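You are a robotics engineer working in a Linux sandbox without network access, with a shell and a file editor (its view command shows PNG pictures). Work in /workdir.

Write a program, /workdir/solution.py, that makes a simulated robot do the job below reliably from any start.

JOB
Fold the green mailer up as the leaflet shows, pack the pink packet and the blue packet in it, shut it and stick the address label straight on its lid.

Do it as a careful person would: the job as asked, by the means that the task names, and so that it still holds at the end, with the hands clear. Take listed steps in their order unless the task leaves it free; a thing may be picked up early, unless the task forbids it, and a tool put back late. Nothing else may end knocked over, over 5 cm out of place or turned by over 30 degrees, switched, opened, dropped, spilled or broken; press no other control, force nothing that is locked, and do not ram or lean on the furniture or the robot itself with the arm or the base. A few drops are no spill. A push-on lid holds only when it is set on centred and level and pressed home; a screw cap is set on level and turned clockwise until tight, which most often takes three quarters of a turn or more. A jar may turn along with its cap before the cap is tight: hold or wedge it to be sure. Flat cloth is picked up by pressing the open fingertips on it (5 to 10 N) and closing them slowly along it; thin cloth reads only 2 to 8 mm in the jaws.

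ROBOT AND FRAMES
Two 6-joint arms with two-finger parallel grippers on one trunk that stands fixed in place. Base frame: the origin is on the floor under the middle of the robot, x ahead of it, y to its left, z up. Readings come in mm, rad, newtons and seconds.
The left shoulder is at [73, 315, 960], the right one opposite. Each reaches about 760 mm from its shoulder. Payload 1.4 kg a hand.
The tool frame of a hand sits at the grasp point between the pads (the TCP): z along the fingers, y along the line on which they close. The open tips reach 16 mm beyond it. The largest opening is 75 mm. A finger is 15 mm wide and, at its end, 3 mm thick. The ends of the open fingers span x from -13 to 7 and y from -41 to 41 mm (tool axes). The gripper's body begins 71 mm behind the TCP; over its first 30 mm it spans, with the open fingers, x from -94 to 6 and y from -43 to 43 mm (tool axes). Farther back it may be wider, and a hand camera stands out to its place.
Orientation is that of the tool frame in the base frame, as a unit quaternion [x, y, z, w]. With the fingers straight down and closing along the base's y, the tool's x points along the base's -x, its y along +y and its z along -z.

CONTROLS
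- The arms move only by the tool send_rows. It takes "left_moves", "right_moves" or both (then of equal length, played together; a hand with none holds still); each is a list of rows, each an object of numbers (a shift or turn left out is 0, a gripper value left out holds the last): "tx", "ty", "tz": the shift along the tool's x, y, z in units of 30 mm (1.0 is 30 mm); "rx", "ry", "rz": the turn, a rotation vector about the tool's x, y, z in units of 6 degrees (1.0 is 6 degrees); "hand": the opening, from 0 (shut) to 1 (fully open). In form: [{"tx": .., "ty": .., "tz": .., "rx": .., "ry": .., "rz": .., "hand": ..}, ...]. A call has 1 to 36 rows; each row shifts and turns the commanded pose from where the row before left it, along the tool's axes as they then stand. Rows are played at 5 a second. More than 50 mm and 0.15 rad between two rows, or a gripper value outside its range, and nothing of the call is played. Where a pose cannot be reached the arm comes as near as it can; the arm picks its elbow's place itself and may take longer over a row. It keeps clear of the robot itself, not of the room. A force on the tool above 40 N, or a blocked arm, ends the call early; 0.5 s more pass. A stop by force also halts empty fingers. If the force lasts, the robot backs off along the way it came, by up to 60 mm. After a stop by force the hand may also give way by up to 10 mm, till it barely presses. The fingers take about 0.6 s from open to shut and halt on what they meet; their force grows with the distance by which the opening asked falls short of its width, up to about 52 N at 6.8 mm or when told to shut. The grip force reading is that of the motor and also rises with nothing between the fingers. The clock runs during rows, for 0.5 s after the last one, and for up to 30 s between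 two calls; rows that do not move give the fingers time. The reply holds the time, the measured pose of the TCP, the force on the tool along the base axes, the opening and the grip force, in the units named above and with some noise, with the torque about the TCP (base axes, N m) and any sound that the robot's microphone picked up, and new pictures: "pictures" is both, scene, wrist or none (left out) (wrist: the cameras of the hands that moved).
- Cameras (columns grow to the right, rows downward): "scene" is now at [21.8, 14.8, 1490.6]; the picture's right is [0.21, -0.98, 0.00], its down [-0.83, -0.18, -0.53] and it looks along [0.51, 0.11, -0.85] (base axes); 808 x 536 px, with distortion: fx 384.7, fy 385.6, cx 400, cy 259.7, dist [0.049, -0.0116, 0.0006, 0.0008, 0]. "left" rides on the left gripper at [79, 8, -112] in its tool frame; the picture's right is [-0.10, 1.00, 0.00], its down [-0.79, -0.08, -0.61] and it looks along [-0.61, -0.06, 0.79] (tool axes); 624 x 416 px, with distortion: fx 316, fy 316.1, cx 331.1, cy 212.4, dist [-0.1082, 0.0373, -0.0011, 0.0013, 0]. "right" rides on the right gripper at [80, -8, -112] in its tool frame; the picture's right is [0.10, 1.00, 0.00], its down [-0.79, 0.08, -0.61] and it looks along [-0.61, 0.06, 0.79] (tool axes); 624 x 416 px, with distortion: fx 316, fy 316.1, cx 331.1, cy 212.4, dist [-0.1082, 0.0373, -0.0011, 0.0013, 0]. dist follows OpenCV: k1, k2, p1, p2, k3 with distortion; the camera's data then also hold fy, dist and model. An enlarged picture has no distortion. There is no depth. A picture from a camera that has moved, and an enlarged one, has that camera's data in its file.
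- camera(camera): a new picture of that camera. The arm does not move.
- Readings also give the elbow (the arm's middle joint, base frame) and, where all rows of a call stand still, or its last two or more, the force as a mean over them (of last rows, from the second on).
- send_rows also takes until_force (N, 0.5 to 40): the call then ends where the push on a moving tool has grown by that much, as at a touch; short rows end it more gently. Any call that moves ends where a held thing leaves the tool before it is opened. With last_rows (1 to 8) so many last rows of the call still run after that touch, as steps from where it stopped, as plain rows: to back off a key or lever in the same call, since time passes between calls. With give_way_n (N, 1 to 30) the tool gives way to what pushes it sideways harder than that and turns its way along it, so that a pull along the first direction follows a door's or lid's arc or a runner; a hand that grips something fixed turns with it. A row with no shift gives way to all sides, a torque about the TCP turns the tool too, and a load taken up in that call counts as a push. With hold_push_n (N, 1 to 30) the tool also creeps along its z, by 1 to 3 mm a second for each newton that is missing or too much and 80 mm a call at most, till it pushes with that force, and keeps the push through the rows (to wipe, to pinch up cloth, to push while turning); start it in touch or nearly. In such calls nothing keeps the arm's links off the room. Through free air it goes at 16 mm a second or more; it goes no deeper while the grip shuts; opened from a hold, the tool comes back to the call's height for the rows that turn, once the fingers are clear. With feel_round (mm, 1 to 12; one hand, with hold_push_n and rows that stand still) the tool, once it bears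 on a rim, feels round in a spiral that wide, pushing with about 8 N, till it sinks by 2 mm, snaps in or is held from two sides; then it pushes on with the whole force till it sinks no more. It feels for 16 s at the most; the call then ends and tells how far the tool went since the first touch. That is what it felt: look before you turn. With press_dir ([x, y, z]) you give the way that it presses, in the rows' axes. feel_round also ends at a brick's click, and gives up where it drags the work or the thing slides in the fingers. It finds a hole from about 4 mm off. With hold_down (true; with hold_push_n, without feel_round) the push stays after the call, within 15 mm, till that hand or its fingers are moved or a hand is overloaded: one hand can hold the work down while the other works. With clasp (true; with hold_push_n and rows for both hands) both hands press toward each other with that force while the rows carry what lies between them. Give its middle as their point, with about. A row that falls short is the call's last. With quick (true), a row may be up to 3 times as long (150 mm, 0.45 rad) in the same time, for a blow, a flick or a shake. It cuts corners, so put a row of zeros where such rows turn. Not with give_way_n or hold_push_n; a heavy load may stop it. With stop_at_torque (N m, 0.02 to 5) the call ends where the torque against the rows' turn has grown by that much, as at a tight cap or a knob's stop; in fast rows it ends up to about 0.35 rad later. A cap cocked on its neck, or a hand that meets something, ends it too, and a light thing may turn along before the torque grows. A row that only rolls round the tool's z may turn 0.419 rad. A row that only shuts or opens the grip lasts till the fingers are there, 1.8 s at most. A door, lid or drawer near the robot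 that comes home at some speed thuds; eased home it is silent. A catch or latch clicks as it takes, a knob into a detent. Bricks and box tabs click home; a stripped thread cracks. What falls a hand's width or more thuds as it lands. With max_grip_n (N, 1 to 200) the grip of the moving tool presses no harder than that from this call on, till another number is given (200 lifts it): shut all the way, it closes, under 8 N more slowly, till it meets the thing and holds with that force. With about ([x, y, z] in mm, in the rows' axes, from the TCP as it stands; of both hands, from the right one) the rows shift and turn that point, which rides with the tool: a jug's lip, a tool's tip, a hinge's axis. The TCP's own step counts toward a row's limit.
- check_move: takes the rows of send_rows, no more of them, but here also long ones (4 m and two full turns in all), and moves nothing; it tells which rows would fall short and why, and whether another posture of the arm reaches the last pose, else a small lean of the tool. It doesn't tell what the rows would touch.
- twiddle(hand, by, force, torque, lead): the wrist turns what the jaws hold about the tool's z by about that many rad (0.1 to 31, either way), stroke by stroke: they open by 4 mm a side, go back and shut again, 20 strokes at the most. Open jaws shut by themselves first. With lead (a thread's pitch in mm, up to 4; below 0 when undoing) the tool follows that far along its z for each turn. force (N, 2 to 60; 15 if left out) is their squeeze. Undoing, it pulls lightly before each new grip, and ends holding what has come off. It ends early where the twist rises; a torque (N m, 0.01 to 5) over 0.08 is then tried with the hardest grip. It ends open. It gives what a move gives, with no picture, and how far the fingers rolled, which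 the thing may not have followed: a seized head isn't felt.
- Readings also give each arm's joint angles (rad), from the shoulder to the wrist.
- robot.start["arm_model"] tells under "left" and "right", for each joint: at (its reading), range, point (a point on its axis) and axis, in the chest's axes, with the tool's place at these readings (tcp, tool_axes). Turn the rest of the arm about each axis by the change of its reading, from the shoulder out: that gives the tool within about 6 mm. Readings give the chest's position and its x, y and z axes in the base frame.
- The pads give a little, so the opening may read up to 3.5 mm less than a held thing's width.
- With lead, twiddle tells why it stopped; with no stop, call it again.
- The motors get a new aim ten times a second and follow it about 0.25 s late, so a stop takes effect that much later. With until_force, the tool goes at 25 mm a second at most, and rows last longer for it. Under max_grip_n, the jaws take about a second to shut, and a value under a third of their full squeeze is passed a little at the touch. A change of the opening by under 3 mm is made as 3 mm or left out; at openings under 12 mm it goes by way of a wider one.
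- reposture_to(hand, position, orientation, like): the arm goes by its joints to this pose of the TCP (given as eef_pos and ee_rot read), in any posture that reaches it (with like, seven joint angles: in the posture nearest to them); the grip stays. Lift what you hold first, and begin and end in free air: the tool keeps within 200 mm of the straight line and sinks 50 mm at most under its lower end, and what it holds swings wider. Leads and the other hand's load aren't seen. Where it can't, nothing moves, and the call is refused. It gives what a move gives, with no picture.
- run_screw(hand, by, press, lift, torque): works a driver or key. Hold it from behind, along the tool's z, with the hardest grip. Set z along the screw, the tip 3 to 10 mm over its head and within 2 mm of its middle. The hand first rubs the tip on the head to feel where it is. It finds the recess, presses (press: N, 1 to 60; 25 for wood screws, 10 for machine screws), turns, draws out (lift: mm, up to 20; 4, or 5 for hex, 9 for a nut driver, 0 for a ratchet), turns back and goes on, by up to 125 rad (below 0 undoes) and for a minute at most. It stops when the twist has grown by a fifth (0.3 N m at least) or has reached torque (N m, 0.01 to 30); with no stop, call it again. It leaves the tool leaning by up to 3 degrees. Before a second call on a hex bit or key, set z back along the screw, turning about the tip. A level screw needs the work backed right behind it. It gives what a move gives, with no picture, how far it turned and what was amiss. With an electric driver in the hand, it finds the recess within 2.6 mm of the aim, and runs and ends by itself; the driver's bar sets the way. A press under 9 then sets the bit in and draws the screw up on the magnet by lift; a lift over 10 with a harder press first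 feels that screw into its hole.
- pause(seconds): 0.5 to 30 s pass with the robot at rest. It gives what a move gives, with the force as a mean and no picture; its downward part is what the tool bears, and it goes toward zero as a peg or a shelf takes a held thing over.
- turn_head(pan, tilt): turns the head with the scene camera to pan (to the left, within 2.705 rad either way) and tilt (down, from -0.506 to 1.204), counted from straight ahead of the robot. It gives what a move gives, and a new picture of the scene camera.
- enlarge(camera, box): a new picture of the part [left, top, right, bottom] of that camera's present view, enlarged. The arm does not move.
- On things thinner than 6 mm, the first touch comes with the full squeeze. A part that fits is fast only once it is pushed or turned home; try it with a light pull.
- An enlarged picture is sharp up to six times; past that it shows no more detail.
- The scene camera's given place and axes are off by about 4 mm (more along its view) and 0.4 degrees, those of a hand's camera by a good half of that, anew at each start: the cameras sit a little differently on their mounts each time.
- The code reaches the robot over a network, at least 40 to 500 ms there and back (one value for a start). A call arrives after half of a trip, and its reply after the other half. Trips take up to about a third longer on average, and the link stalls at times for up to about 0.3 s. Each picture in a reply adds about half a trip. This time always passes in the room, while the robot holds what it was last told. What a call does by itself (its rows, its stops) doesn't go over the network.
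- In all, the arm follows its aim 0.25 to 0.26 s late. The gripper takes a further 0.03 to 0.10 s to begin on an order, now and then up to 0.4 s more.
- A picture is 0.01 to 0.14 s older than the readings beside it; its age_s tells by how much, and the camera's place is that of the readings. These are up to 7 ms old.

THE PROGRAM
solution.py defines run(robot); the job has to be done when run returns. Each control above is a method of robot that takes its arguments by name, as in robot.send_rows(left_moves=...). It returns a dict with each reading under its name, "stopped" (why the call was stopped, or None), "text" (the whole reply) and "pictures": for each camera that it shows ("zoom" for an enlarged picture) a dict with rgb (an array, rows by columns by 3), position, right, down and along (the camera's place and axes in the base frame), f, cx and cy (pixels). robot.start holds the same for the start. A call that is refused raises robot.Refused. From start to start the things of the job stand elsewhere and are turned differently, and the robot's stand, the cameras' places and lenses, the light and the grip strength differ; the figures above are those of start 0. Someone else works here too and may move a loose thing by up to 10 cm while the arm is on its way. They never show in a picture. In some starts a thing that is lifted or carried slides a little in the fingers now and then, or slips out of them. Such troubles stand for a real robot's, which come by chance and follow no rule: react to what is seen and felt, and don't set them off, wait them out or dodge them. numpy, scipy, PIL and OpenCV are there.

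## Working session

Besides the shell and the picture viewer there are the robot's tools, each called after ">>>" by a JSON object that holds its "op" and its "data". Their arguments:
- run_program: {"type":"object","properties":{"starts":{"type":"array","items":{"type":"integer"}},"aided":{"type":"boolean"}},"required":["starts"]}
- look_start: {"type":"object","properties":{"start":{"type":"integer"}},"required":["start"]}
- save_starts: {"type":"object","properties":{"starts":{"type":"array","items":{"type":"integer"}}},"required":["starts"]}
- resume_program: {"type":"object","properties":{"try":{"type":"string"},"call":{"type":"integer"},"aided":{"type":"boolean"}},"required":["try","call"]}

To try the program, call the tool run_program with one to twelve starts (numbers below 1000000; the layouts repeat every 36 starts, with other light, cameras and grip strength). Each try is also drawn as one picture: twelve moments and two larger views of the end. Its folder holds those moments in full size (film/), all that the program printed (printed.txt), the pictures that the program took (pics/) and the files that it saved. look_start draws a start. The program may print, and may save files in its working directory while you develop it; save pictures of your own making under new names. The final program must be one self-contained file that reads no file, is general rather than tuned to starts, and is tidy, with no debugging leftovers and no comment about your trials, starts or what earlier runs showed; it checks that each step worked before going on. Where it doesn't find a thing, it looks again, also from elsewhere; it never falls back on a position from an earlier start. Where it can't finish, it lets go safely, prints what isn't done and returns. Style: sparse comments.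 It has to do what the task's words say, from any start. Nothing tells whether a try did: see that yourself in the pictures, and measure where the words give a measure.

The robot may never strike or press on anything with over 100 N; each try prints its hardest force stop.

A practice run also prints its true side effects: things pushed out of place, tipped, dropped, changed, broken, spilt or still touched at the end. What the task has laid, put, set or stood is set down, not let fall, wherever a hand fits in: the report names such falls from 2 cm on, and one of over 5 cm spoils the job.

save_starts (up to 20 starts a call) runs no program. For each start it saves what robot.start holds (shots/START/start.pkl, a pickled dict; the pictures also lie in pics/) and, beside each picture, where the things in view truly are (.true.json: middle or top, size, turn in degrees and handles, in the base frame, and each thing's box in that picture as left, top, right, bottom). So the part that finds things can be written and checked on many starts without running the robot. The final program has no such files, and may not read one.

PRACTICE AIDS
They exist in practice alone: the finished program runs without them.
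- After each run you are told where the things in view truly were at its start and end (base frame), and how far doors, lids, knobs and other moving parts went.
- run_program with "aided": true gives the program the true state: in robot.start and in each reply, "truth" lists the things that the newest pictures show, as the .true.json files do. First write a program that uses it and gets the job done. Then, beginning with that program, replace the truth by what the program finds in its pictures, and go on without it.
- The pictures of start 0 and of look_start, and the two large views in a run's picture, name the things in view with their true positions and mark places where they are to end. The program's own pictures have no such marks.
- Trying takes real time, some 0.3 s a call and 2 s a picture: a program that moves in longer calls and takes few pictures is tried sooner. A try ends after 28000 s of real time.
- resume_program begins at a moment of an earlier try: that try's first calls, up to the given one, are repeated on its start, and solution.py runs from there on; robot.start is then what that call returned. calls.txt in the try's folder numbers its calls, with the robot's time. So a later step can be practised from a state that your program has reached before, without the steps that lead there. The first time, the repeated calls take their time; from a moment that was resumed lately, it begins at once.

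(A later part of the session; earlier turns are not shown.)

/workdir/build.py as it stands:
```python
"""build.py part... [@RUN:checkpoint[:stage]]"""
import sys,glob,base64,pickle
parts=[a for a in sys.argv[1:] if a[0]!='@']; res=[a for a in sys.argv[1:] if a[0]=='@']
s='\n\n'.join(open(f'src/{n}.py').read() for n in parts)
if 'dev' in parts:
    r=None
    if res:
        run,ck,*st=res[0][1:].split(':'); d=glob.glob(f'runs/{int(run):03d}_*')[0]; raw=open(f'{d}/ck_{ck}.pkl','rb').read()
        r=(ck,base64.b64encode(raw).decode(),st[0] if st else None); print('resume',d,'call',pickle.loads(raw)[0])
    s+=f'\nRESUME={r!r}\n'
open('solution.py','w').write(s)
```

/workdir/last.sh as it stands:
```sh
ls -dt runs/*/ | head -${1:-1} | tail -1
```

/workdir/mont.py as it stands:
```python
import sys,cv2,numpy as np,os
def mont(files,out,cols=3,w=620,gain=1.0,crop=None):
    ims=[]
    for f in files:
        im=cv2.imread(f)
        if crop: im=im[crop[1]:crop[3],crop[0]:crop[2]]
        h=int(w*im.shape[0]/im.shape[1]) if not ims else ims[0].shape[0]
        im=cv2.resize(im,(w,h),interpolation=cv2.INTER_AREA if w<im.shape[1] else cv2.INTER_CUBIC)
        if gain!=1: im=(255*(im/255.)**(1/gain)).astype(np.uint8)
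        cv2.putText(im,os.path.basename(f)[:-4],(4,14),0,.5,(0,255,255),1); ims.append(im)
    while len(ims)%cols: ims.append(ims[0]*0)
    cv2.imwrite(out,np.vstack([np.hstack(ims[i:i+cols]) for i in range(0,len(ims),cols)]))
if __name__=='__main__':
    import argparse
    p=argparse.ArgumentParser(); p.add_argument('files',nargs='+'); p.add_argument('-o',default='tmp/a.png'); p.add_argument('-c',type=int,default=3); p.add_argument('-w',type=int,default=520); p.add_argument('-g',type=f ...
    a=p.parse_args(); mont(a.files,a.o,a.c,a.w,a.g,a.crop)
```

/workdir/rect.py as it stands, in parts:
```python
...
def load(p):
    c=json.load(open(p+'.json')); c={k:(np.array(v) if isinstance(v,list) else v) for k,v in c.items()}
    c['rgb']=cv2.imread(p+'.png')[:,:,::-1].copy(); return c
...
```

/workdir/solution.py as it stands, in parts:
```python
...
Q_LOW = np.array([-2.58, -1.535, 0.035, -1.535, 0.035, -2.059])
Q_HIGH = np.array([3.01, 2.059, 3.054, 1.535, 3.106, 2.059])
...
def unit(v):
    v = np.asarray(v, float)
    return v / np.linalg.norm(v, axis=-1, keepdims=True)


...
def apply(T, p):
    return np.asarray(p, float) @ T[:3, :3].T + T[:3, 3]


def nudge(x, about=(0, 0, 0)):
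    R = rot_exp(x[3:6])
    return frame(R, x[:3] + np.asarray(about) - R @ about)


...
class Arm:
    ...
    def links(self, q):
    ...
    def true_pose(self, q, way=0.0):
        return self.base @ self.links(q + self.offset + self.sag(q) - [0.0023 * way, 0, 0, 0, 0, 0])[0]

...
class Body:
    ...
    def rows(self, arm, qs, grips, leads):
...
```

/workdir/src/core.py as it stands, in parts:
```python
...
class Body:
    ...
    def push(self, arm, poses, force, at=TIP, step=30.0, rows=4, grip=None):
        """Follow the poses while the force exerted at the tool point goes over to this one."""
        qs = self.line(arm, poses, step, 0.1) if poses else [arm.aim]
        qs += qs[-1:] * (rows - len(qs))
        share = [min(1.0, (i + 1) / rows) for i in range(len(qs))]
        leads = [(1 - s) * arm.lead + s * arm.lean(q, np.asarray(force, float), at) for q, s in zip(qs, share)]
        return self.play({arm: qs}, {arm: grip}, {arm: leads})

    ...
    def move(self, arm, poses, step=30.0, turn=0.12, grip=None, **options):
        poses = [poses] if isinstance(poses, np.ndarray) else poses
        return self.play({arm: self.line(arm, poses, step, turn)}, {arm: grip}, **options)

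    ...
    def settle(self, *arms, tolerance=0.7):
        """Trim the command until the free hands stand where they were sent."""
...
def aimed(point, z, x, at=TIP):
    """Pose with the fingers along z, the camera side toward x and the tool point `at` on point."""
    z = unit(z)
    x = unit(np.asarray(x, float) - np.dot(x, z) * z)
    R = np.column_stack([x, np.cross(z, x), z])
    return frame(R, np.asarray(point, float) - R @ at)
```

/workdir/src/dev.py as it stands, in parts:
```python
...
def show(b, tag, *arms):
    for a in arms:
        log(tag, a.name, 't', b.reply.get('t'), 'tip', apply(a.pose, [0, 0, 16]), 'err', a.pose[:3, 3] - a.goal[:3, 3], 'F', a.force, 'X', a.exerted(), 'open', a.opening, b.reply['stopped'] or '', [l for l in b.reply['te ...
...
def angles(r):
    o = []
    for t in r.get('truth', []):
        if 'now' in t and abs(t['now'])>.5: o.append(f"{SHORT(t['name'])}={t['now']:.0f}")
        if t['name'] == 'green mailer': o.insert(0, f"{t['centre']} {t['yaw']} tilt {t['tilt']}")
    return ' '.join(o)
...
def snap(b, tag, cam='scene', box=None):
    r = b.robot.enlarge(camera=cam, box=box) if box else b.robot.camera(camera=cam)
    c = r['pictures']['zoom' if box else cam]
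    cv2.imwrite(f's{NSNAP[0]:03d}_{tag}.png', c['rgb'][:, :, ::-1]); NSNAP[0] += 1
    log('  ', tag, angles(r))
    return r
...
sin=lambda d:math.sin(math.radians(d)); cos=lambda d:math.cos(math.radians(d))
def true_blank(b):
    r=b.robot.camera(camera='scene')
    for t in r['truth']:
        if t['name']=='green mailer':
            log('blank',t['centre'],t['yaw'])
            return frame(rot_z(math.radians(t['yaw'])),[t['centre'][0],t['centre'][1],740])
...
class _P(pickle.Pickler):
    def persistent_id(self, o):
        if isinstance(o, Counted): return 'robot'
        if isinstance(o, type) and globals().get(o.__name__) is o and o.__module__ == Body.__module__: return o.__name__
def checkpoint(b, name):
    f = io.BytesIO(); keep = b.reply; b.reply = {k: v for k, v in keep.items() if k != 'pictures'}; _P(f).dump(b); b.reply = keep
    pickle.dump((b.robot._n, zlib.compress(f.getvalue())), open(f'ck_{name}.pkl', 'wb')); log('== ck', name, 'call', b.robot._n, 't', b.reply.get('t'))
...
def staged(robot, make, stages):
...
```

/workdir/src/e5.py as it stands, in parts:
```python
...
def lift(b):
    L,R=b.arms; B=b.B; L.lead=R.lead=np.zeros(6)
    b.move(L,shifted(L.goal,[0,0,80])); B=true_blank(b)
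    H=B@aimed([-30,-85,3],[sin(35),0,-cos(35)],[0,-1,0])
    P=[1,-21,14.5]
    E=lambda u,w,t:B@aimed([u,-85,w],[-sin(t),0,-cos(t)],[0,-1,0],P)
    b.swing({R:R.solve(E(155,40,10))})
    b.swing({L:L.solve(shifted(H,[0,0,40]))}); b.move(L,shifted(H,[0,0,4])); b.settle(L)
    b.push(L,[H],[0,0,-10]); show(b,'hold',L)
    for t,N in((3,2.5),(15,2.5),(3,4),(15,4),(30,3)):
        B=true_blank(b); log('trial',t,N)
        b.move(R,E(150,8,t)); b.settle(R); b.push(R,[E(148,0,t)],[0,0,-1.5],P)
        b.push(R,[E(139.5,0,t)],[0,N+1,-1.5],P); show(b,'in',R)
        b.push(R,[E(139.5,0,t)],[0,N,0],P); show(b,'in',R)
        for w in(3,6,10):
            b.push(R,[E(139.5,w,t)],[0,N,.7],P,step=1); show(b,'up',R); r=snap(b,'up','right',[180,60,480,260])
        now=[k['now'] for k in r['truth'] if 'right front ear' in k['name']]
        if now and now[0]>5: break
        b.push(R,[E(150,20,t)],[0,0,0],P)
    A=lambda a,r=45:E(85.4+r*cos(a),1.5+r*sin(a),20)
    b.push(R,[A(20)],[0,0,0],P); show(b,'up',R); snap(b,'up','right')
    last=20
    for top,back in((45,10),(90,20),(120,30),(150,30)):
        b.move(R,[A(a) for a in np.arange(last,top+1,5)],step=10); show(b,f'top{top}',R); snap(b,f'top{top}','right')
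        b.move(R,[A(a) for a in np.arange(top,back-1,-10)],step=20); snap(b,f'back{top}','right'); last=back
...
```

```bash
cd /workdir && python3 - <<'EOF'
s=open('/workdir/src/e5.py').read()
s=s[:s.index('    for t,N in')]+'''    checkpoint(b,'ear'); ear(b)
def ear(b):
    L,R=b.arms; B=b.B=true_blank(b); t=3; N=3
    P=[1,-21,14.5]
    E=lambda u,w,t:B@aimed([u,-85,w],[-sin(t),0,-cos(t)],[0,-1,0],P)
    b.move(R,E(150,8,t)); b.settle(R); b.push(R,[E(148,0,t)],[0,0,-1.5],P)
    b.push(R,[E(139.5,0,t)],[0,N+1,-1.5],P); show(b,'in',R)
    b.push(R,[E(139.5,0,t)],[0,N,0],P); show(b,'in',R)
    A=lambda a,r=54,t=t,dw=-1.5:E(85.4+r*cos(a),1.5+r*sin(a)+dw,t)
    for a in(5,10,15,20,30):
        b.push(R,[A(a)],[0,N,1],P,step=1); show(b,f'up{a}',R); r=snap(b,'up','right',[180,60,480,260])
    b.push(R,[A(35,50,10,-8)],[0,0,0],P); show(b,'up',R); snap(b,'up','right')
    last=35
    for top,back in((45,5),(90,10),(120,20),(150,30)):
        b.move(R,[A(a,42,20) for a in np.arange(last,top+1,5)],step=10); show(b,f'top{top}',R); snap(b,f'top{top}','right')
        b.move(R,[A(a,42,20) for a in np.arange(top,back-1,-5)],step=20); snap(b,f'back{top}','right'); last=back
def run(robot): staged(robot,make,[drag,lift])
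'''
open('/workdir/src/e5.py','w').write(s)
EOF
python3 build.py core dev cal25 e5 @17:lift
```

```text
resume runs/017_start25 call 11
```

>>> {"op": "resume_program", "data": {"try": "runs/017_start25", "call": 11, "aided": true}}

```text
start 25: the program ran to its end; ended at 88 s after 45 calls; force stops 0; side effects: order box front is still touched; picture: runs/025_start25/film.png
truly, at the start (base frame, mm): green mailer middle [390.0, -9.0, 742.0], turned -90.0 degrees; pink packet middle [367.0, 291.0, 749.0], turned -114.0 degrees; green mailer inside top [394.0, -9.0, 743.0], turned -90.0 degrees; blue packet middle [596.0, 221.0, 749.0], turned 99.0 degrees; address label middle [543.0, -362.0, 815.0], turned -86.0 degrees; green mailer right front ear middle [301.0, -120.0, 742.0], turned to -0.0 degrees (shut 90.0, open 0.0); green mailer right outer wall middle [390.0, -129.0, 742.0], turned to 0.0 degrees (shut 90.0, open 0.0); green mailer right wall top middle [390.0, -163.0, 742.0], turned to -0.0 degrees (shut 90.0, open 0.0); green mailer right inner wall middle [390.0, -198.0, 742.0], turned to -0.0 degrees (shut 90.0, open 0.0); green mailer front wall middle [300.0, -9.0, 742.0], turned to -0.0 degrees (shut 90.0, open 0.0); green mailer left front ear middle [301.0, 102.0, 742.0], turned to 0.0 degrees (shut 90.0, open 0.0); green mailer right back ear middle [479.0, -120.0, 742.0], turned to -0.0 degrees (shut 90.0, open 0.0); green mailer left wall top middle [390.0, 146.0, 742.0], turned to -0.0 degrees (shut 90.0, open 0.0); green mailer left outer wall middle [390.0, 111.0, 742.0], turned to 0.0 degrees (shut 90.0, open 0.0); green mailer left inner wall middle [390.0, 181.0, 742.0], turned to -0.0 degrees (shut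 90.0, open 0.0); green mailer back wall middle [481.0, -8.0, 742.0], turned to -0.1 degrees (shut 90.0, open 0.0)
truly, at the end (base frame, mm): green mailer middle [444.0, -14.0, 742.0], turned -90.0 degrees; pink packet middle [367.0, 291.0, 749.0], turned -114.0 degrees; green mailer inside top [448.0, -14.0, 743.0], turned -90.0 degrees; blue packet middle [596.0, 221.0, 749.0], turned 99.0 degrees; address label middle [543.0, -362.0, 815.0], turned -86.0 degrees; green mailer right front ear middle [355.0, -125.0, 743.0], turned to 2.5 degrees (shut 90.0, open 0.0); green mailer front wall middle [354.0, -14.0, 741.0], turned to -0.0 degrees (shut 90.0, open 0.0); green mailer left front ear middle [355.0, 98.0, 742.0], turned to 0.0 degrees (shut 90.0, open 0.0); green mailer right outer wall middle [444.0, -134.0, 742.0], turned to -0.0 degrees (shut 90.0, open 0.0); green mailer right wall top middle [444.0, -169.0, 742.0], turned to -0.0 degrees (shut 90.0, open 0.0); green mailer left outer wall middle [445.0, 106.0, 742.0], turned to 0.0 degrees (shut 90.0, open 0.0); green mailer right inner wall middle [444.0, -203.0, 742.0], turned to 0.0 degrees (shut 90.0, open 0.0); green mailer left wall top middle [445.0, 141.0, 742.0], turned to -0.0 degrees (shut 90.0, open 0.0); green mailer left inner wall middle [445.0, 175.0, 742.0], turned to 0.0 degrees (shut 90.0, open 0.0); green mailer back wall middle [535.0, -14.0, 742.0], turned to -0.0 degrees (shut 90.0, open 0.0); green mailer right back ear middle [533.0, -125.0, 742.0], turned to 0.0 degrees (shut 90.0, open 0.0)
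truly, parts that move: green mailer right front ear turns from 90 (shut) to 0 (open) degrees: -0 at the start, -0 to 17 on the way, 2.5 at the end; green mailer right outer wall turns from 90 (shut) to 0 (open) degrees: 0 at the start, 0 to 0 on the way, -0 at the end; green mailer right wall top turns from 90 (shut) to 0 (open) degrees: -0 at the start, -0 to -0 on the way, -0 at the end; green mailer right inner wall turns from 90 (shut) to 0 (open) degrees: -0 at the start, -0 to -0 on the way, 0 at the end; green mailer front wall turns from 90 (shut) to 0 (open) degrees: -0 at the start, -0 to 0.1 on the way, -0 at the end; green mailer left front ear turns from 90 (shut) to 0 (open) degrees: 0 at the start, 0 to 0 on the way, 0 at the end; green mailer right back ear turns from 90 (shut) to 0 (open) degrees: -0 at the start, -0 to -0 on the way, 0 at the end; green mailer left wall top turns from 90 (shut) to 0 (open) degrees: -0 at the start, -0 to -0 on the way, -0 at the end
```

```bash
cd /workdir && d=$(sh last.sh); cat $d/log.txt | head -c 6000; python3 mont.py $d/s0*.png -c 5 -w 330
```

```text
blank [444.0, -14.0, 742.0] -90.0
hold left t 31.8 tip [359.7  18.4 740.6] err [-0.4  3.1 -1. ] F [-0.2  0.5 11.8] X [ -0.2  -0.8 -10.5] open 0.0  
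== ck ear call 20 t 31.8
blank [444.0, -14.0, 742.0] -90.0
in right t 38.4 tip [ 358.3 -131.8  740.5] err [-1.7  0.5  0.9] F [-2.2 -4.8  1.8] X [-0.3  4.1 -3. ] open 40.3  
in right t 39.9 tip [ 358.7 -131.9  740.8] err [-1.3  0.5  1.2] F [-0.3 -2.6  0.1] X [-0.3  3.  -1.8] open 40.3  
up5 right t 41.5 tip [ 358.9 -131.7  745.3] err [-1.   0.4  1. ] F [ 0.5 -1.9 -1.8] X [-0.   2.8  1. ] open 40.3  
   up [444.0, -14.0, 742.0] -90.0 tilt 0 rfear=4
up10 right t 43.4 tip [ 358.7 -131.   750.4] err [-1.3  0.4  1.4] F [ 0.1 -3.3 -1.6] X [-0.   2.7  1.1] open 40.3  
   up [444.0, -14.0, 742.0] -90.0 tilt 0 rfear=9
up15 right t 45.2 tip [ 358.7 -131.   753.6] err [-1.2 -0.5 -0. ] F [ 0.2 -3.  -0.4] X [-0.   2.9  0.9] open 40.3  
   up [444.0, -14.0, 742.0] -90.0 tilt 0 rfear=12
up20 right t 47.1 tip [ 358.9 -129.9  758.2] err [-1.  -0.8  0.1] F [ 1.2 -2.1 -1.2] X [-0.1  2.9  1. ] open 40.3  
   up [444.0, -14.0, 742.0] -90.0 tilt 0 rfear=17
up30 right t 50.0 tip [ 362.3 -112.6  769.8] err [ 2.  11.8  3.1] F [-0.2 -0.4 -2.3] X [-0.3  0.3  1.9] open 40.0  
   up [444.0, -14.0, 742.0] -90.0 tilt 0 rfear=3
up right t 51.6 tip [ 355.8 -117.8  764.2] err [-4.   1.5 -0.1] F [ 2.   1.  -1.1] X [ 0.1 -0.5  0.5] open 40.0  
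   up [444.0, -14.0, 742.0] -90.0 tilt 0 rfear=3
top45 right t 53.3 tip [ 353.8 -111.1  774.5] err [-5.9 -2.2 -0.9] F [-0.9 -1.  -0.6] X [ 0.  -0.   0.9] open 40.0  
   top45 [444.0, -14.0, 742.0] -90.0 tilt 0 rfear=3
   back45 [444.0, -14.0, 742.0] -90.0 tilt 0 rfear=2
top90 right t 60.4 tip [354.5 -83.  787.4] err [-5.3 -3.7 -0.3] F [-2.6 -0.3  0.5] X [-0.1  0.7 -1.5] open 40.0  
   top90 [444.0, -14.0, 742.0] -90.0 tilt 0 rfear=2
   back90 [444.0, -14.0, 742.0] -90.0 tilt 0 rfear=2
top120 right t 70.2 tip [356.4 -60.5 783.2] err [-3.5 -2.2  1.1] F [-1.6 -2.1  1. ] X [ 0.2  0.9 -1.6] open 40.0  
   top120 [444.0, -14.0, 742.0] -90.0 tilt 0 rfear=2
   back120 [444.0, -14.0, 742.0] -90.0 tilt 0 rfear=2
top150 right t 81.5 tip [355.8 -45.9 768.5] err [-4.1 -3.   1.8] F [-1.8 -1.1  1.1] X [ 0.1  1.1 -2.3] open 40.0  
   top150 [444.0, -14.0, 742.0] -90.0 tilt 0 rfear=2
   back150 [444.0, -14.0, 742.0] -90.0 tilt 0 rfear=2
== ck end call 56 t 87.3
```

View /workdir/tmp/a.png

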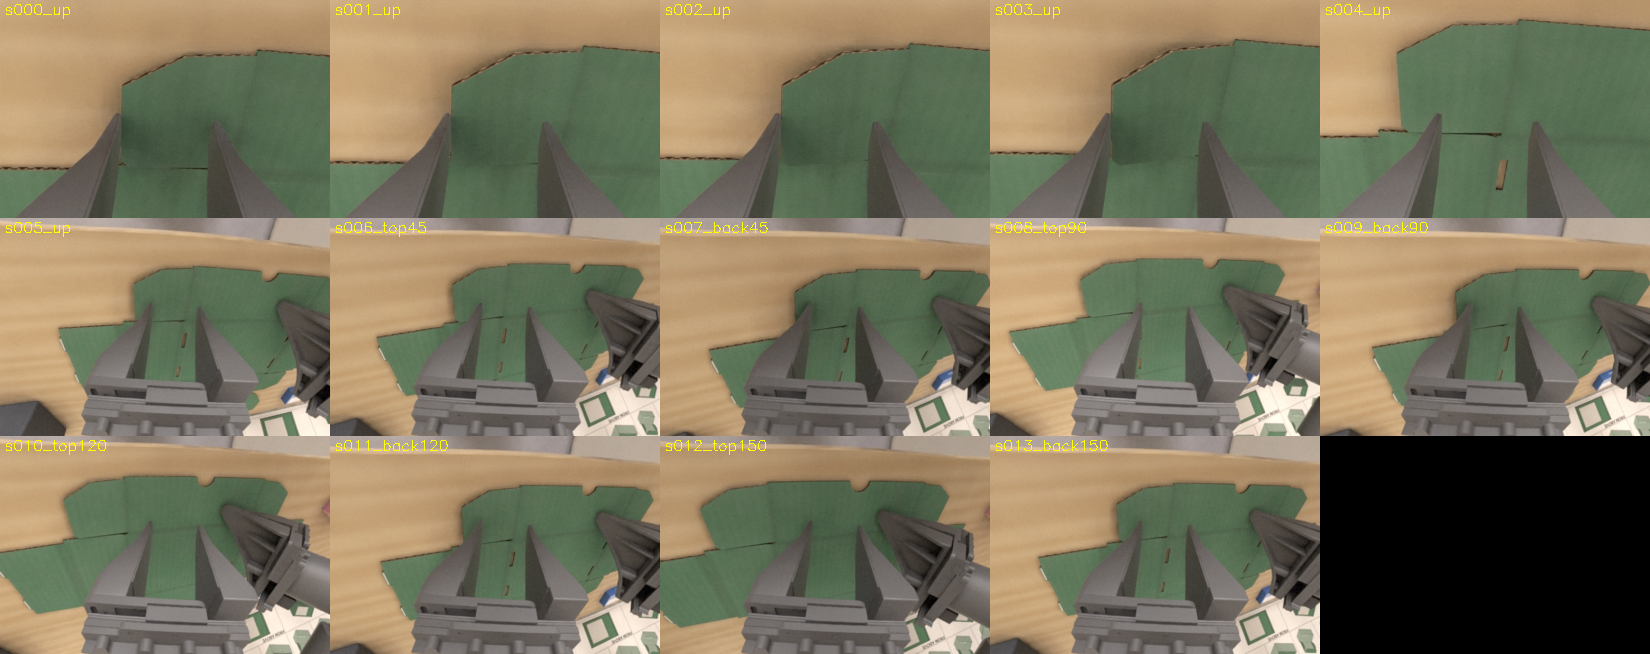

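```bash
cd /workdir && python3 - <<'EOF'
s=open('/workdir/src/e5.py').read()
s=s[:s.index('    for a in(5,10,15')]+'''    b.push(R,[A(a) for a in range(4,50,4)],[0,N,.5],P,rows=2); show(b,'up',R); r=snap(b,'up','right',[180,60,480,260])
    b.push(R,[E(152,40,10)],[0,0,0],P); show(b,'off',R); snap(b,'off','right')
    b.move(R,[E(152,4,25),E(128,4,25)],step=8,grip=60/75); P[1]=-31; snap(b,'under','right')
    last=15
    for top,back in((60,15),(90,30),(110,40),(130,60),(150,70)):
        b.move(R,[A(a,42,25,0) for a in np.arange(last,top+1,5)],step=10); show(b,f'top{top}',R); snap(b,f'top{top}','right')
        b.move(R,[A(a,42,25,0) for a in np.arange(top,back-1,-5)],step=20); snap(b,f'back{top}','right'); last=back
    for i in range(3): b.robot.pause(seconds=20); snap(b,'wait','right')
def run(robot): staged(robot,make,[drag,lift,ear])
'''
s=s.replace("    checkpoint(b,'ear'); ear(b)\n","")
open('/workdir/src/e5.py','w').write(s)
EOF
python3 build.py core dev cal25 e5 @25:ear
```

```text
resume runs/025_start25 call 20
```

>>> {"op": "resume_program", "data": {"try": "runs/025_start25", "call": 20, "aided": true}}

```text
start 25: the program ran to its end; ended at 149 s after 40 calls; force stops 0; side effects: order box front is still touched; picture: runs/026_start25/film.png
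truly, at the start (base frame, mm): green mailer middle [390.0, -9.0, 742.0], turned -90.0 degrees; pink packet middle [367.0, 291.0, 749.0], turned -114.0 degrees; green mailer inside top [394.0, -9.0, 743.0], turned -90.0 degrees; blue packet middle [596.0, 221.0, 749.0], turned 99.0 degrees; address label middle [543.0, -362.0, 815.0], turned -86.0 degrees; green mailer right front ear middle [301.0, -120.0, 742.0], turned to -0.0 degrees (shut 90.0, open 0.0); green mailer right outer wall middle [390.0, -129.0, 742.0], turned to 0.0 degrees (shut 90.0, open 0.0); green mailer right wall top middle [390.0, -163.0, 742.0], turned to -0.0 degrees (shut 90.0, open 0.0); green mailer right inner wall middle [390.0, -198.0, 742.0], turned to -0.0 degrees (shut 90.0, open 0.0); green mailer front wall middle [300.0, -9.0, 742.0], turned to -0.0 degrees (shut 90.0, open 0.0); green mailer left front ear middle [301.0, 102.0, 742.0], turned to 0.0 degrees (shut 90.0, open 0.0); green mailer right back ear middle [479.0, -120.0, 742.0], turned to -0.0 degrees (shut 90.0, open 0.0); green mailer left wall top middle [390.0, 146.0, 742.0], turned to -0.0 degrees (shut 90.0, open 0.0); green mailer left outer wall middle [390.0, 111.0, 742.0], turned to 0.0 degrees (shut 90.0, open 0.0); green mailer left inner wall middle [390.0, 181.0, 742.0], turned to -0.0 degrees (shut 90.0, open 0.0); green mailer back wall middle [481.0, -8.0, 742.0], turned to -0.1 degrees (shut 90.0, open 0.0)
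truly, at the end (base frame, mm): green mailer middle [444.0, -14.0, 742.0], turned -90.0 degrees; pink packet middle [367.0, 291.0, 749.0], turned -114.0 degrees; green mailer inside top [448.0, -14.0, 743.0], turned -90.0 degrees; blue packet middle [596.0, 221.0, 749.0], turned 99.0 degrees; address label middle [543.0, -362.0, 815.0], turned -86.0 degrees; green mailer right front ear middle [355.0, -104.0, 767.0], turned to 78.0 degrees (shut 90.0, open 0.0); green mailer front wall middle [354.0, -14.0, 741.0], turned to -0.0 degrees (shut 90.0, open 0.0); green mailer left front ear middle [355.0, 98.0, 742.0], turned to 0.0 degrees (shut 90.0, open 0.0); green mailer left outer wall middle [445.0, 106.0, 742.0], turned to 0.0 degrees (shut 90.0, open 0.0); green mailer right outer wall middle [444.0, -134.0, 742.0], turned to -0.0 degrees (shut 90.0, open 0.0); green mailer right wall top middle [444.0, -169.0, 742.0], turned to -0.0 degrees (shut 90.0, open 0.0); green mailer left wall top middle [445.0, 141.0, 742.0], turned to -0.0 degrees (shut 90.0, open 0.0); green mailer right inner wall middle [444.0, -203.0, 742.0], turned to 0.0 degrees (shut 90.0, open 0.0); green mailer left inner wall middle [445.0, 175.0, 742.0], turned to 0.0 degrees (shut 90.0, open 0.0); green mailer back wall middle [535.0, -14.0, 742.0], turned to -0.0 degrees (shut 90.0, open 0.0); green mailer left back ear middle [534.0, 97.0, 742.0], turned to 0.0 degrees (shut 90.0, open 0.0)
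truly, parts that move: green mailer right front ear turns from 90 (shut) to 0 (open) degrees: -0 at the start, -0 to 148 on the way, 78 at the end; green mailer right outer wall turns from 90 (shut) to 0 (open) degrees: 0 at the start, 0 to 0 on the way, -0 at the end; green mailer right wall top turns from 90 (shut) to 0 (open) degrees: -0 at the start, -0 to -0 on the way, -0 at the end; green mailer right inner wall turns from 90 (shut) to 0 (open) degrees: -0 at the start, -0 to -0 on the way, 0 at the end; green mailer front wall turns from 90 (shut) to 0 (open) degrees: -0 at the start, -0 to 0.1 on the way, -0 at the end; green mailer left front ear turns from 90 (shut) to 0 (open) degrees: 0 at the start, 0 to 0 on the way, 0 at the end; green mailer right back ear turns from 90 (shut) to 0 (open) degrees: -0 at the start, -0 to -0 on the way, 0 at the end; green mailer left wall top turns from 90 (shut) to 0 (open) degrees: -0 at the start, -0 to -0 on the way, -0 at the end
```

```bash
cd /workdir && d=$(sh last.sh); cat $d/log.txt | head -c 6000; python3 mont.py $d/s0*.png -c 5 -w 330
```

```text
blank [444.0, -14.0, 742.0] -90.0
in right t 38.4 tip [ 358.3 -131.1  741.1] err [-1.7  1.3  1.5] F [-0.3 -4.9  2.1] X [-0.3  4.1 -3.2] open 40.3  
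in right t 39.9 tip [ 358.1 -131.8  741.1] err [-1.9  0.6  1.5] F [ 0.1 -3.6  1.9] X [-0.3  3.  -1.7] open 40.3  
up right t 42.9 tip [ 360.5 -100.6  780.9] err [ 0.3 13.1  1.1] F [ 0.6 -0.1 -1.3] X [-0.1 -0.1  2.8] open 40.0  
   up [444.0, -14.0, 742.0] -90.0 tilt 0 rfear=2
off right t 44.6 tip [ 353.1 -143.7  781.8] err [-6.8  1.3 -0.4] F [ 1.1  0.5 -1.5] X [ 0.2 -0.7  1.7] open 40.0  
   off [444.0, -14.0, 742.0] -90.0 tilt 0 rfear=2
   under [444.0, -14.0, 742.0] -90.0 tilt 0 rfear=2
top60 right t 50.1 tip [ 354.7 -104.5  782.9] err [ -5.2 -12.   -6.3] F [-0.2 -2.6 -1.8] X [-0.3  1.7  2.3] open 60.2  
   top60 [444.0, -14.0, 742.0] -90.0 tilt 0 rfear=48
   back60 [444.0, -14.0, 742.0] -90.0 tilt 0 rfear=28
top90 right t 57.0 tip [352.6 -78.8 791.7] err [-7.2 -7.7 -3.3] F [-1.9 -2.3  1. ] X [-0.2  1.3 -0.1] open 60.2  
   top90 [444.0, -14.0, 742.0] -90.0 tilt 0 rfear=80
   back90 [444.0, -14.0, 742.0] -90.0 tilt 0 rfear=40
top110 right t 64.8 tip [352.7 -63.1 791.1] err [-7.  -6.5 -1.5] F [-2.2 -2.   0.5] X [ 0.3  1.9 -1.6] open 60.2  
   top110 [444.0, -14.0, 742.0] -90.0 tilt 0 rfear=103
   back110 [444.0, -14.0, 742.0] -90.0 tilt 0 rfear=52
top130 right t 73.3 tip [354.  -48.2 784.3] err [-5.8 -4.2 -1. ] F [-2.  -3.2  1.6] X [ 0.2  1.1 -1. ] open 59.9  
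   top130 [444.0, -14.0, 742.0] -90.0 tilt 0 rfear=127
   back130 [444.0, -14.0, 742.0] -90.0 tilt 0 rfear=66
top150 right t 81.9 tip [354.9 -37.8 774.9] err [-5.  -3.4  0.7] F [-2.3 -1.9  1.8] X [ 0.1  1.  -1.3] open 59.9  
   top150 [444.0, -14.0, 742.0] -90.0 tilt 0 rfear=148
   back150 [444.0, -14.0, 742.0] -90.0 tilt 0 rfear=78
   wait [444.0, -14.0, 742.0] -90.0 tilt 0 rfear=78
   wait [444.0, -14.0, 742.0] -90.0 tilt 0 rfear=78
   wait [444.0, -14.0, 742.0] -90.0 tilt 0 rfear=78
== ck end call 60 t 86.1
```

```bash
cd /workdir
python3 - <<'EOF'
s=open('/workdir/src/e5.py').read()
s=s[:s.index('def run')]+'''def more(b):
    L,R=b.arms; B=b.B; P=[1,-31,14.5]
    E=lambda u,w,t:B@aimed([u,-85,w],[-sin(t),0,-cos(t)],[0,-1,0],P)
    A=lambda a,r=42,t=25:E(85.4+r*cos(a),1.5+r*sin(a),t)
    arc=lambda a0,a1:b.move(R,[A(a) for a in np.linspace(a0,a1,int(abs(a1-a0)/8)+2)],step=20)
    arc(70,150); snap(b,'top','right'); arc(150,70); snap(b,'again','right')
    arc(70,150); b.robot.pause(seconds=25); snap(b,'top','right'); arc(150,70); snap(b,'dwell','right')
    arc(70,170); b.push(R,[A(175)],[0,0,-3],P); show(b,'press',R); snap(b,'top','right'); b.push(R,[A(170)],[0,0,0],P); arc(170,70); snap(b,'full','right')
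    arc(70,170); b.push(R,[A(175)],[0,0,-12],P); show(b,'press',R); b.robot.pause(seconds=10); snap(b,'top','right'); b.push(R,[A(170)],[0,0,0],P); arc(170,70); snap(b,'hard','right')
    b.move(R,[E(110,80,10),E(60,80,10)],grip=0); P[1]=0
    for a1 in(60,30,5):
        b.move(R,[A(a,42,5) for a in np.arange(130,a1-1,-5)],step=20); snap(b,f'open{a1}','right')
        b.move(R,[A(a,42,5) for a in np.arange(a1,131,5)],step=20); snap(b,f'rest','right')
def run(robot): staged(robot,make,[drag,lift,ear,more])
'''
open('/workdir/src/e5.py','w').write(s)
EOF
python3 build.py core dev cal25 e5 @26:end:more
```

```text
resume runs/026_start25 call 60
```

>>> {"op": "resume_program", "data": {"try": "runs/026_start25", "call": 60, "aided": true}}

```text
start 25: the program ran to its end; ended at 251 s after 35 calls; force stops 0; side effects: order box front is still touched; picture: runs/027_start25/film.png
truly, at the start (base frame, mm): green mailer middle [390.0, -9.0, 742.0], turned -90.0 degrees; pink packet middle [367.0, 291.0, 749.0], turned -114.0 degrees; green mailer inside top [394.0, -9.0, 743.0], turned -90.0 degrees; blue packet middle [596.0, 221.0, 749.0], turned 99.0 degrees; address label middle [543.0, -362.0, 815.0], turned -86.0 degrees; green mailer right front ear middle [301.0, -120.0, 742.0], turned to -0.0 degrees (shut 90.0, open 0.0); green mailer right outer wall middle [390.0, -129.0, 742.0], turned to 0.0 degrees (shut 90.0, open 0.0); green mailer right wall top middle [390.0, -163.0, 742.0], turned to -0.0 degrees (shut 90.0, open 0.0); green mailer right inner wall middle [390.0, -198.0, 742.0], turned to -0.0 degrees (shut 90.0, open 0.0); green mailer front wall middle [300.0, -9.0, 742.0], turned to -0.0 degrees (shut 90.0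, open 0.0); green mailer left front ear middle [301.0, 102.0, 742.0], turned to 0.0 degrees (shut 90.0, open 0.0); green mailer right back ear middle [479.0, -120.0, 742.0], turned to -0.0 degrees (shut 90.0, open 0.0); green mailer left wall top middle [390.0, 146.0, 742.0], turned to -0.0 degrees (shut 90.0, open 0.0); green mailer left outer wall middle [390.0, 111.0, 742.0], turned to 0.0 degrees (shut 90.0, open 0.0); green mailer left inner wall middle [390.0, 181.0, 742.0], turned to -0.0 degrees (shut 90.0, open 0.0); green mailer back wall middle [481.0, -8.0, 742.0], turned to -0.1 degrees (shut 90.0, open 0.0)
truly, at the end (base frame, mm): green mailer middle [444.0, -14.0, 742.0], turned -90.0 degrees; pink packet middle [367.0, 291.0, 749.0], turned -114.0 degrees; green mailer inside top [448.0, -14.0, 743.0], turned -90.0 degrees; blue packet middle [596.0, 221.0, 749.0], turned 99.0 degrees; address label middle [543.0, -362.0, 815.0], turned -86.0 degrees; green mailer front wall middle [354.0, -14.0, 741.0], turned to -0.0 degrees (shut 90.0, open 0.0); green mailer right front ear middle [355.0, -120.0, 756.0], turned to 33.6 degrees (shut 90.0, open 0.0); green mailer left front ear middle [355.0, 98.0, 742.0], turned to 0.0 degrees (shut 90.0, open 0.0); green mailer right outer wall middle [444.0, -134.0, 742.0], turned to -0.0 degrees (shut 90.0, open 0.0); green mailer left outer wall middle [445.0, 106.0, 742.0], turned to 0.0 degrees (shut 90.0, open 0.0); green mailer right wall top middle [444.0, -169.0, 742.0], turned to -0.0 degrees (shut 90.0, open 0.0); green mailer left wall top middle [445.0, 141.0, 742.0], turned to -0.0 degrees (shut 90.0, open 0.0); green mailer right inner wall middle [444.0, -203.0, 742.0], turned to 0.0 degrees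 (shut 90.0, open 0.0); green mailer left inner wall middle [445.0, 175.0, 742.0], turned to 0.0 degrees (shut 90.0, open 0.0); green mailer back wall middle [535.0, -14.0, 742.0], turned to -0.0 degrees (shut 90.0, open 0.0); green mailer right back ear middle [533.0, -125.0, 742.0], turned to 0.0 degrees (shut 90.0, open 0.0)
truly, parts that move: green mailer right front ear turns from 90 (shut) to 0 (open) degrees: -0 at the start, -0 to 172 on the way, 33.6 at the end; green mailer right outer wall turns from 90 (shut) to 0 (open) degrees: 0 at the start, 0 to 0 on the way, -0 at the end; green mailer right wall top turns from 90 (shut) to 0 (open) degrees: -0 at the start, -0 to -0 on the way, -0 at the end; green mailer right inner wall turns from 90 (shut) to 0 (open) degrees: -0 at the start, -0 to -0 on the way, 0 at the end; green mailer front wall turns from 90 (shut) to 0 (open) degrees: -0 at the start, -0 to -0 on the way, -0 at the end; green mailer left front ear turns from 90 (shut) to 0 (open) degrees: 0 at the start, 0 to 0 on the way, 0 at the end; green mailer right back ear turns from 90 (shut) to 0 (open) degrees: -0 at the start, -0 to -0 on the way, 0 at the end; green mailer left wall top turns from 90 (shut) to 0 (open) degrees: -0 at the start, -0 to -0 on the way, -0 at the end
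```

```bash
cd /workdir && d=$(sh last.sh); cat $d/log.txt | head -c 6000; python3 mont.py $d/s0*.png -c 5 -w 330
```

```text
   top [444.0, -14.0, 742.0] -90.0 tilt 0 rfear=148
   again [444.0, -14.0, 742.0] -90.0 tilt 0 rfear=82
   top [444.0, -14.0, 742.0] -90.0 tilt 0 rfear=149
   dwell [444.0, -14.0, 742.0] -90.0 tilt 0 rfear=89
press right t 192.5 tip [355.1 -32.1 759. ] err [-4.7 -3.   2.2] F [-0.8 -1.   6.1] X [ 0.3  1.8 -4.8] open 59.9  
   top [444.0, -14.0, 742.0] -90.0 tilt 0 rfear=172
   full [444.0, -14.0, 742.0] -90.0 tilt 0 rfear=100
press right t 202.7 tip [355.2 -32.6 757.3] err [-4.6 -3.5  0.5] F [ 1.1 -0.5 15.4] X [  0.3   2.3 -12.7] open 59.4  
   top [444.0, -14.0, 742.0] -90.0 tilt 0 rfear=172
   hard [444.0, -14.0, 742.0] -90.0 tilt 0 rfear=104
   open60 [444.0, -14.0, 742.0] -90.0 tilt 0 rfear=54
   rest [444.0, -14.0, 742.0] -90.0 tilt 0 rfear=82
   open30 [444.0, -14.0, 742.0] -90.0 tilt 0 rfear=27
   rest [444.0, -14.0, 742.0] -90.0 tilt 0 rfear=58
   open5 [444.0, -14.0, 742.0] -90.0 tilt 0 rfear=4
   rest [444.0, -14.0, 742.0] -90.0 tilt 0 rfear=34
== ck end call 95 t 250.5
```

```bash
cd /workdir
cat > src/blank.py <<'EOF'
def mirrored(points):
    return [(-u, v) for u, v in points][::-1]


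def symmetric(points):
    return points + mirrored(points)


def blank_panels():
    """Panels by name: parent, a point on the crease, the direction away from it, and the outline."""
    ear = [(85.4, 62.7), (136, 62.7), (139.5, 65.6), (139.5, 104.3), (115.3, 118), (85.4, 120.5)]
    panels = {
        "base": (None, (0, 0), (0, 0), symmetric([(88.5, -59), (88.5, 59)])),
        "front": ("base", (0, -59), (0, -1),
                  symmetric([(5.2, -113.1), (9.1, -117), (10.5, -122.2), (85.4, -122.2), (85.4, -59)])),
        "back": ("base", (0, 59), (0, 1), symmetric([(85.4, 59), (85.4, 122)])),
        "lid": ("back", (0, 122), (0, 1), symmetric([(77.3, 122), (77.3, 236.4)])),
        "tuck": ("lid", (0, 236.4), (0, 1),
                 symmetric([(72, 236.4), (72, 271.5), (70.2, 279.8), (65.8, 286.9), (59, 291.8), (50.5, 293.4)])),
    }
    right = {
        "front ear": ("front", 85.4, [(u, -v) for u, v in ear][::-1]),
        "back ear": ("back", 85.4, ear),
        "wing": ("lid", 77.3, [(77.3, 124), (93.7, 130.8), (104, 138.4), (117, 152.8), (130.7, 173.5),
                               (130.7, 211.6), (77.3, 229.6)]),
        "outer": ("base", 88.5, [(88.5, -60.1), (151.3, -60.1), (151.3, 60.1), (88.5, 60.1)]),
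        "top": ("outer", 151.3, [(151.3, -56.1), (158, -56.1), (158, 56.1), (151.3, 56.1)]),
        "inner": ("top", 158, [(158, -56), (219.1, -53), (219.1, 53), (158, 56)]),
    }
    for s in (1, -1):
        for name, (parent, u, outline) in right.items():
            parent = (parent, s) if parent in right else parent
            panels[name, s] = (parent, (s * u, 0), (s, 0), outline if s > 0 else mirrored(outline))
    return panels


PANELS = blank_panels()
CARD = 3.0


def folded(angles):
    """Each panel's move from its place in the flat blank, for crease angles in degrees."""
    poses = {}
    for name, (parent, point, away, _) in PANELS.items():
        turn = math.radians(angles.get(name, 0.0)) * np.array([away[1], -away[0], 0])
        own = nudge(np.r_[0, 0, 0, turn], np.r_[point, CARD / 2])
        poses[name] = poses[parent] @ own if parent else own
    return poses
EOF
cat > dry.py <<'EOF'
"""dry.py [out.png]: runs solution.py's stages on a kinematic stand-in; reports reach / clearances, draws marked poses."""
import sys,pickle,numpy as np,cv2,os
from scipy.spatial import ConvexHull,cKDTree
G={'__name__':'sol'}; exec(open('/workdir/solution.py').read(),G); globals().update({k:v for k,v in G.items() if k not in('__name__',)})
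def box(x0,x1,y0,y1,z0,z1): return np.array([[x,y,z] for x in(x0,x1) for y in(y0,y1) for z in(z0,z1)],float)
def cyl(p,q,r):
    p,q=np.array(p,float),np.array(q,float); d=unit(q-p); a=unit(np.cross(d,[.3,.5,.8])); c=np.cross(d,a)
    return np.array([e+r*(np.cos(t)*a+np.sin(t)*c) for e in(p,q) for t in np.arange(12)*np.pi/6])
def pieces(a,q,grip):
    T=a.true_pose(q); o=grip*37.5; P={}
    for s in(1,-1): P['finger%+d'%s]=np.array([[x,s*(o+y),14.5] for x in(-5,6.5) for y in(0,2.5)]+[[x,s*(o+y),z] for x in(-89,24) for y in(0,30) for z in(-50,)]+[[x,s*(o+y),-68] for x in(-89,10) for y in(0,30)])
    P['body']=box(-94,10,-43,43,-101,-68); P['motor']=cyl([-44,0,-100],[-44,0,-200],35)
    P['camera']=box(62,102,-22+8*a.side,22+8*a.side,-135,-100); P['bracket']=box(-10,70,-8,8,-140,-125)
    P={k:apply(T,v) for k,v in P.items()}
    j=apply(a.base,a.links(q+a.offset)[1]); P['wrist']=cyl(j[2],j[3],42); P['fore']=cyl(j[1],j[2],42)
    return P
def cloud(V,n=150):
    h=ConvexHull(V); tri=V[h.simplices]; ar=np.linalg.norm(np.cross(tri[:,1]-tri[:,0],tri[:,2]-tri[:,0]),axis=1)
    r=np.random.default_rng(0); k=r.choice(len(tri),n,p=ar/ar.sum()); w=r.dirichlet([.5,.5,.5],n)
    return np.r_[V,np.einsum('ij,ijk->ik',w,tri[k])],h.equations
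def sep(A,Bq): return (A@Bq[:,:3].T+Bq[:,3]).max(1).min()
def panel_clouds(B,ang):
    out={}
    for n,T in folded(ang).items():
        o=np.array(PANELS[n][3],float); lo,hi=o.min(0),o.max(0)
        g=np.array([(u,v) for u in np.arange(lo[0],hi[0],5) for v in np.arange(lo[1],hi[1],5) if cv2.pointPolygonTest(o.astype(np.float32),(u,v),False)>=0])
        e=np.concatenate([np.linspace(p,q,int(np.linalg.norm(q-p)/3)+2) for p,q in zip(o,np.roll(o,1,0))])
        p=np.r_[g.reshape(-1,2),e]; out[n]=apply(B@T,np.c_[p,np.full(len(p),1.5)])
    return out
SHOTS=[]; WORST={}
def draw(b,tag):
    B=getattr(b,'B',None); ang=getattr(b,'angles',{}); polys=[]
    for n,T in folded(ang).items():
        o=np.array(PANELS[n][3],float); polys.append((apply(B@T,np.c_[o,np.full(len(o),1.5)]),(70,170,70)))
    for a,col in zip(b.arms,((200,140,90),(90,140,220))):
        for k,V in pieces(a,a.aim,a.grip).items():
            if k=='fore': continue
            h=ConvexHull(V)
            for s,e in zip(h.simplices,h.equations): polys.append((V[s],tuple(float(c*(.65+.35*e[:3]@[-.4,.3,.85])) for c in col)))
    ims=[]
    for right,up in(((0,-1,0),(1,0,0)),((0,-1,0),(0,0,1)),((1,0,0),(0,0,1))):
        right,up=np.array(right),np.array(up); near=np.cross(right,up); im=np.full((330,400,3),245,np.uint8); c=B[:3,3]+[30,0,110]
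        for V,col in sorted(polys,key=lambda p:(p[0]@near).mean()):
            p=np.c_[200+(V-c)@right*.8,190-(V-c)@up*.8].round().astype(np.int32); cv2.fillPoly(im,[p],col)
            if len(V)>3: cv2.polylines(im,[p],True,(0,70,0),2)
        ims.append(im)
    cv2.putText(ims[0],tag,(4,16),0,.55,(0,0,0)); SHOTS.append(np.hstack(ims))
def report(b,tag,*arms):
    B=getattr(b,'B',None); s=f'{tag}: '+' '.join(f'{k}={v[0]:.2f}({v[1]})' if k.startswith('slack') else f'{k}={v[0]:.0f}({v[1]})' for k,v in WORST.items()); WORST.clear()
    if B is not None and hasattr(b,'angles'):
        pc=panel_clouds(B,b.angles)
        for a in b.arms:
            for k,V in pieces(a,a.aim,a.grip).items():
                eq=ConvexHull(V).equations
                for n,p in pc.items():
                    d=sep(p,eq)-1.5
                    if d<4 and not(k.startswith('finger') and n=='base'): s+=f' [{a.name[0]}.{k}~{n}:{d:.0f}]'.replace("'","")
    print(s)
    if B is not None and any(tag.startswith(w) for w in sys.argv[1:]): draw(b,tag)
def worst(k,v,who):
    if k not in WORST or v<WORST[k][0]: WORST[k]=(v,who)
def play(self,paths,grips=None,leads=None,**o):
    n=len(next(iter(paths.values()))); grips={a:g if np.ndim(g) else [g]*n for a,g in(grips or{}).items()}
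    for i in range(n):
        for a,qs in paths.items():
            r=self.rows(a,[qs[i]],[grips.get(a,[None]*n)[i]],[(leads or{}).get(a,[a.lead]*n)[i]])[0]; a.q=a.aim; a.opening=a.grip*75
            d=30*np.linalg.norm([r['tx'],r['ty'],r['tz']]); t=np.radians(6)*np.linalg.norm([r['rx'],r['ry'],r['rz']])
            if d>49 or t>.147: print('ROW TOO LONG',d,t)
            q=a.aim+a.lead; sl=np.minimum(q-Q_LOW,Q_HIGH-q); sl[2]=min(sl[2],q[2]-.4); worst('slack'+a.name[0].upper(),sl.min(),sl.argmin()+1)
        if i%2 and i<n-1: continue
        P=[pieces(a,a.aim,a.grip) for a in self.arms]
        for a,p in zip(self.arms,P):
            for k,V in p.items():
                worst('table',V[6 if k.startswith('finger') and 0 else 0:,2].min()-740 if not k.startswith('finger') else V[8//2:,2].min()-740,a.name[0]+'.'+k)
                m=V[(V[:,2]<910)&(V[:,2]>840)&(abs(V[:,1])<470)]
                if len(m): worst('plate',m[:,0].min()-160,a.name[0]+'.'+k)
        for lead in(0,1):
            P=[pieces(a,a.aim+lead*a.lead,a.grip) for a in self.arms]
            for k1,V1 in P[0].items():
                for k2,V2 in P[1].items():
                    if np.linalg.norm(V1.mean(0)-V2.mean(0))>260: continue
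                    (c1,e1),(c2,e2)=cloud(V1,60),cloud(V2,60); worst('hands',min(sep(c1,e2),sep(c2,e1)),k1+'/'+k2)
    return True
class Fake:
    start=pickle.load(open('/workdir/shots/25/start.pkl','rb')); Refused=Exception
    def __getattr__(s,n): return lambda **k:s.start
G['Body'].play=play; G['Body'].settle=lambda *a,**k:None
G['show']=report; G['snap']=lambda *a,**k:{'truth':[]}; G['log']=lambda *a:None; G['checkpoint']=lambda b,n:report(b,'== '+n); G['DRY']=True
G['true_blank']=lambda b:b.B
os.chdir('/workdir/tmp')
try: G['run'](Fake())
finally:
    if SHOTS: cv2.imwrite('/workdir/tmp/a.png',np.vstack(SHOTS))
EOF
echo "DRY=False" >> src/dev.py
```

```text
(no output)
```

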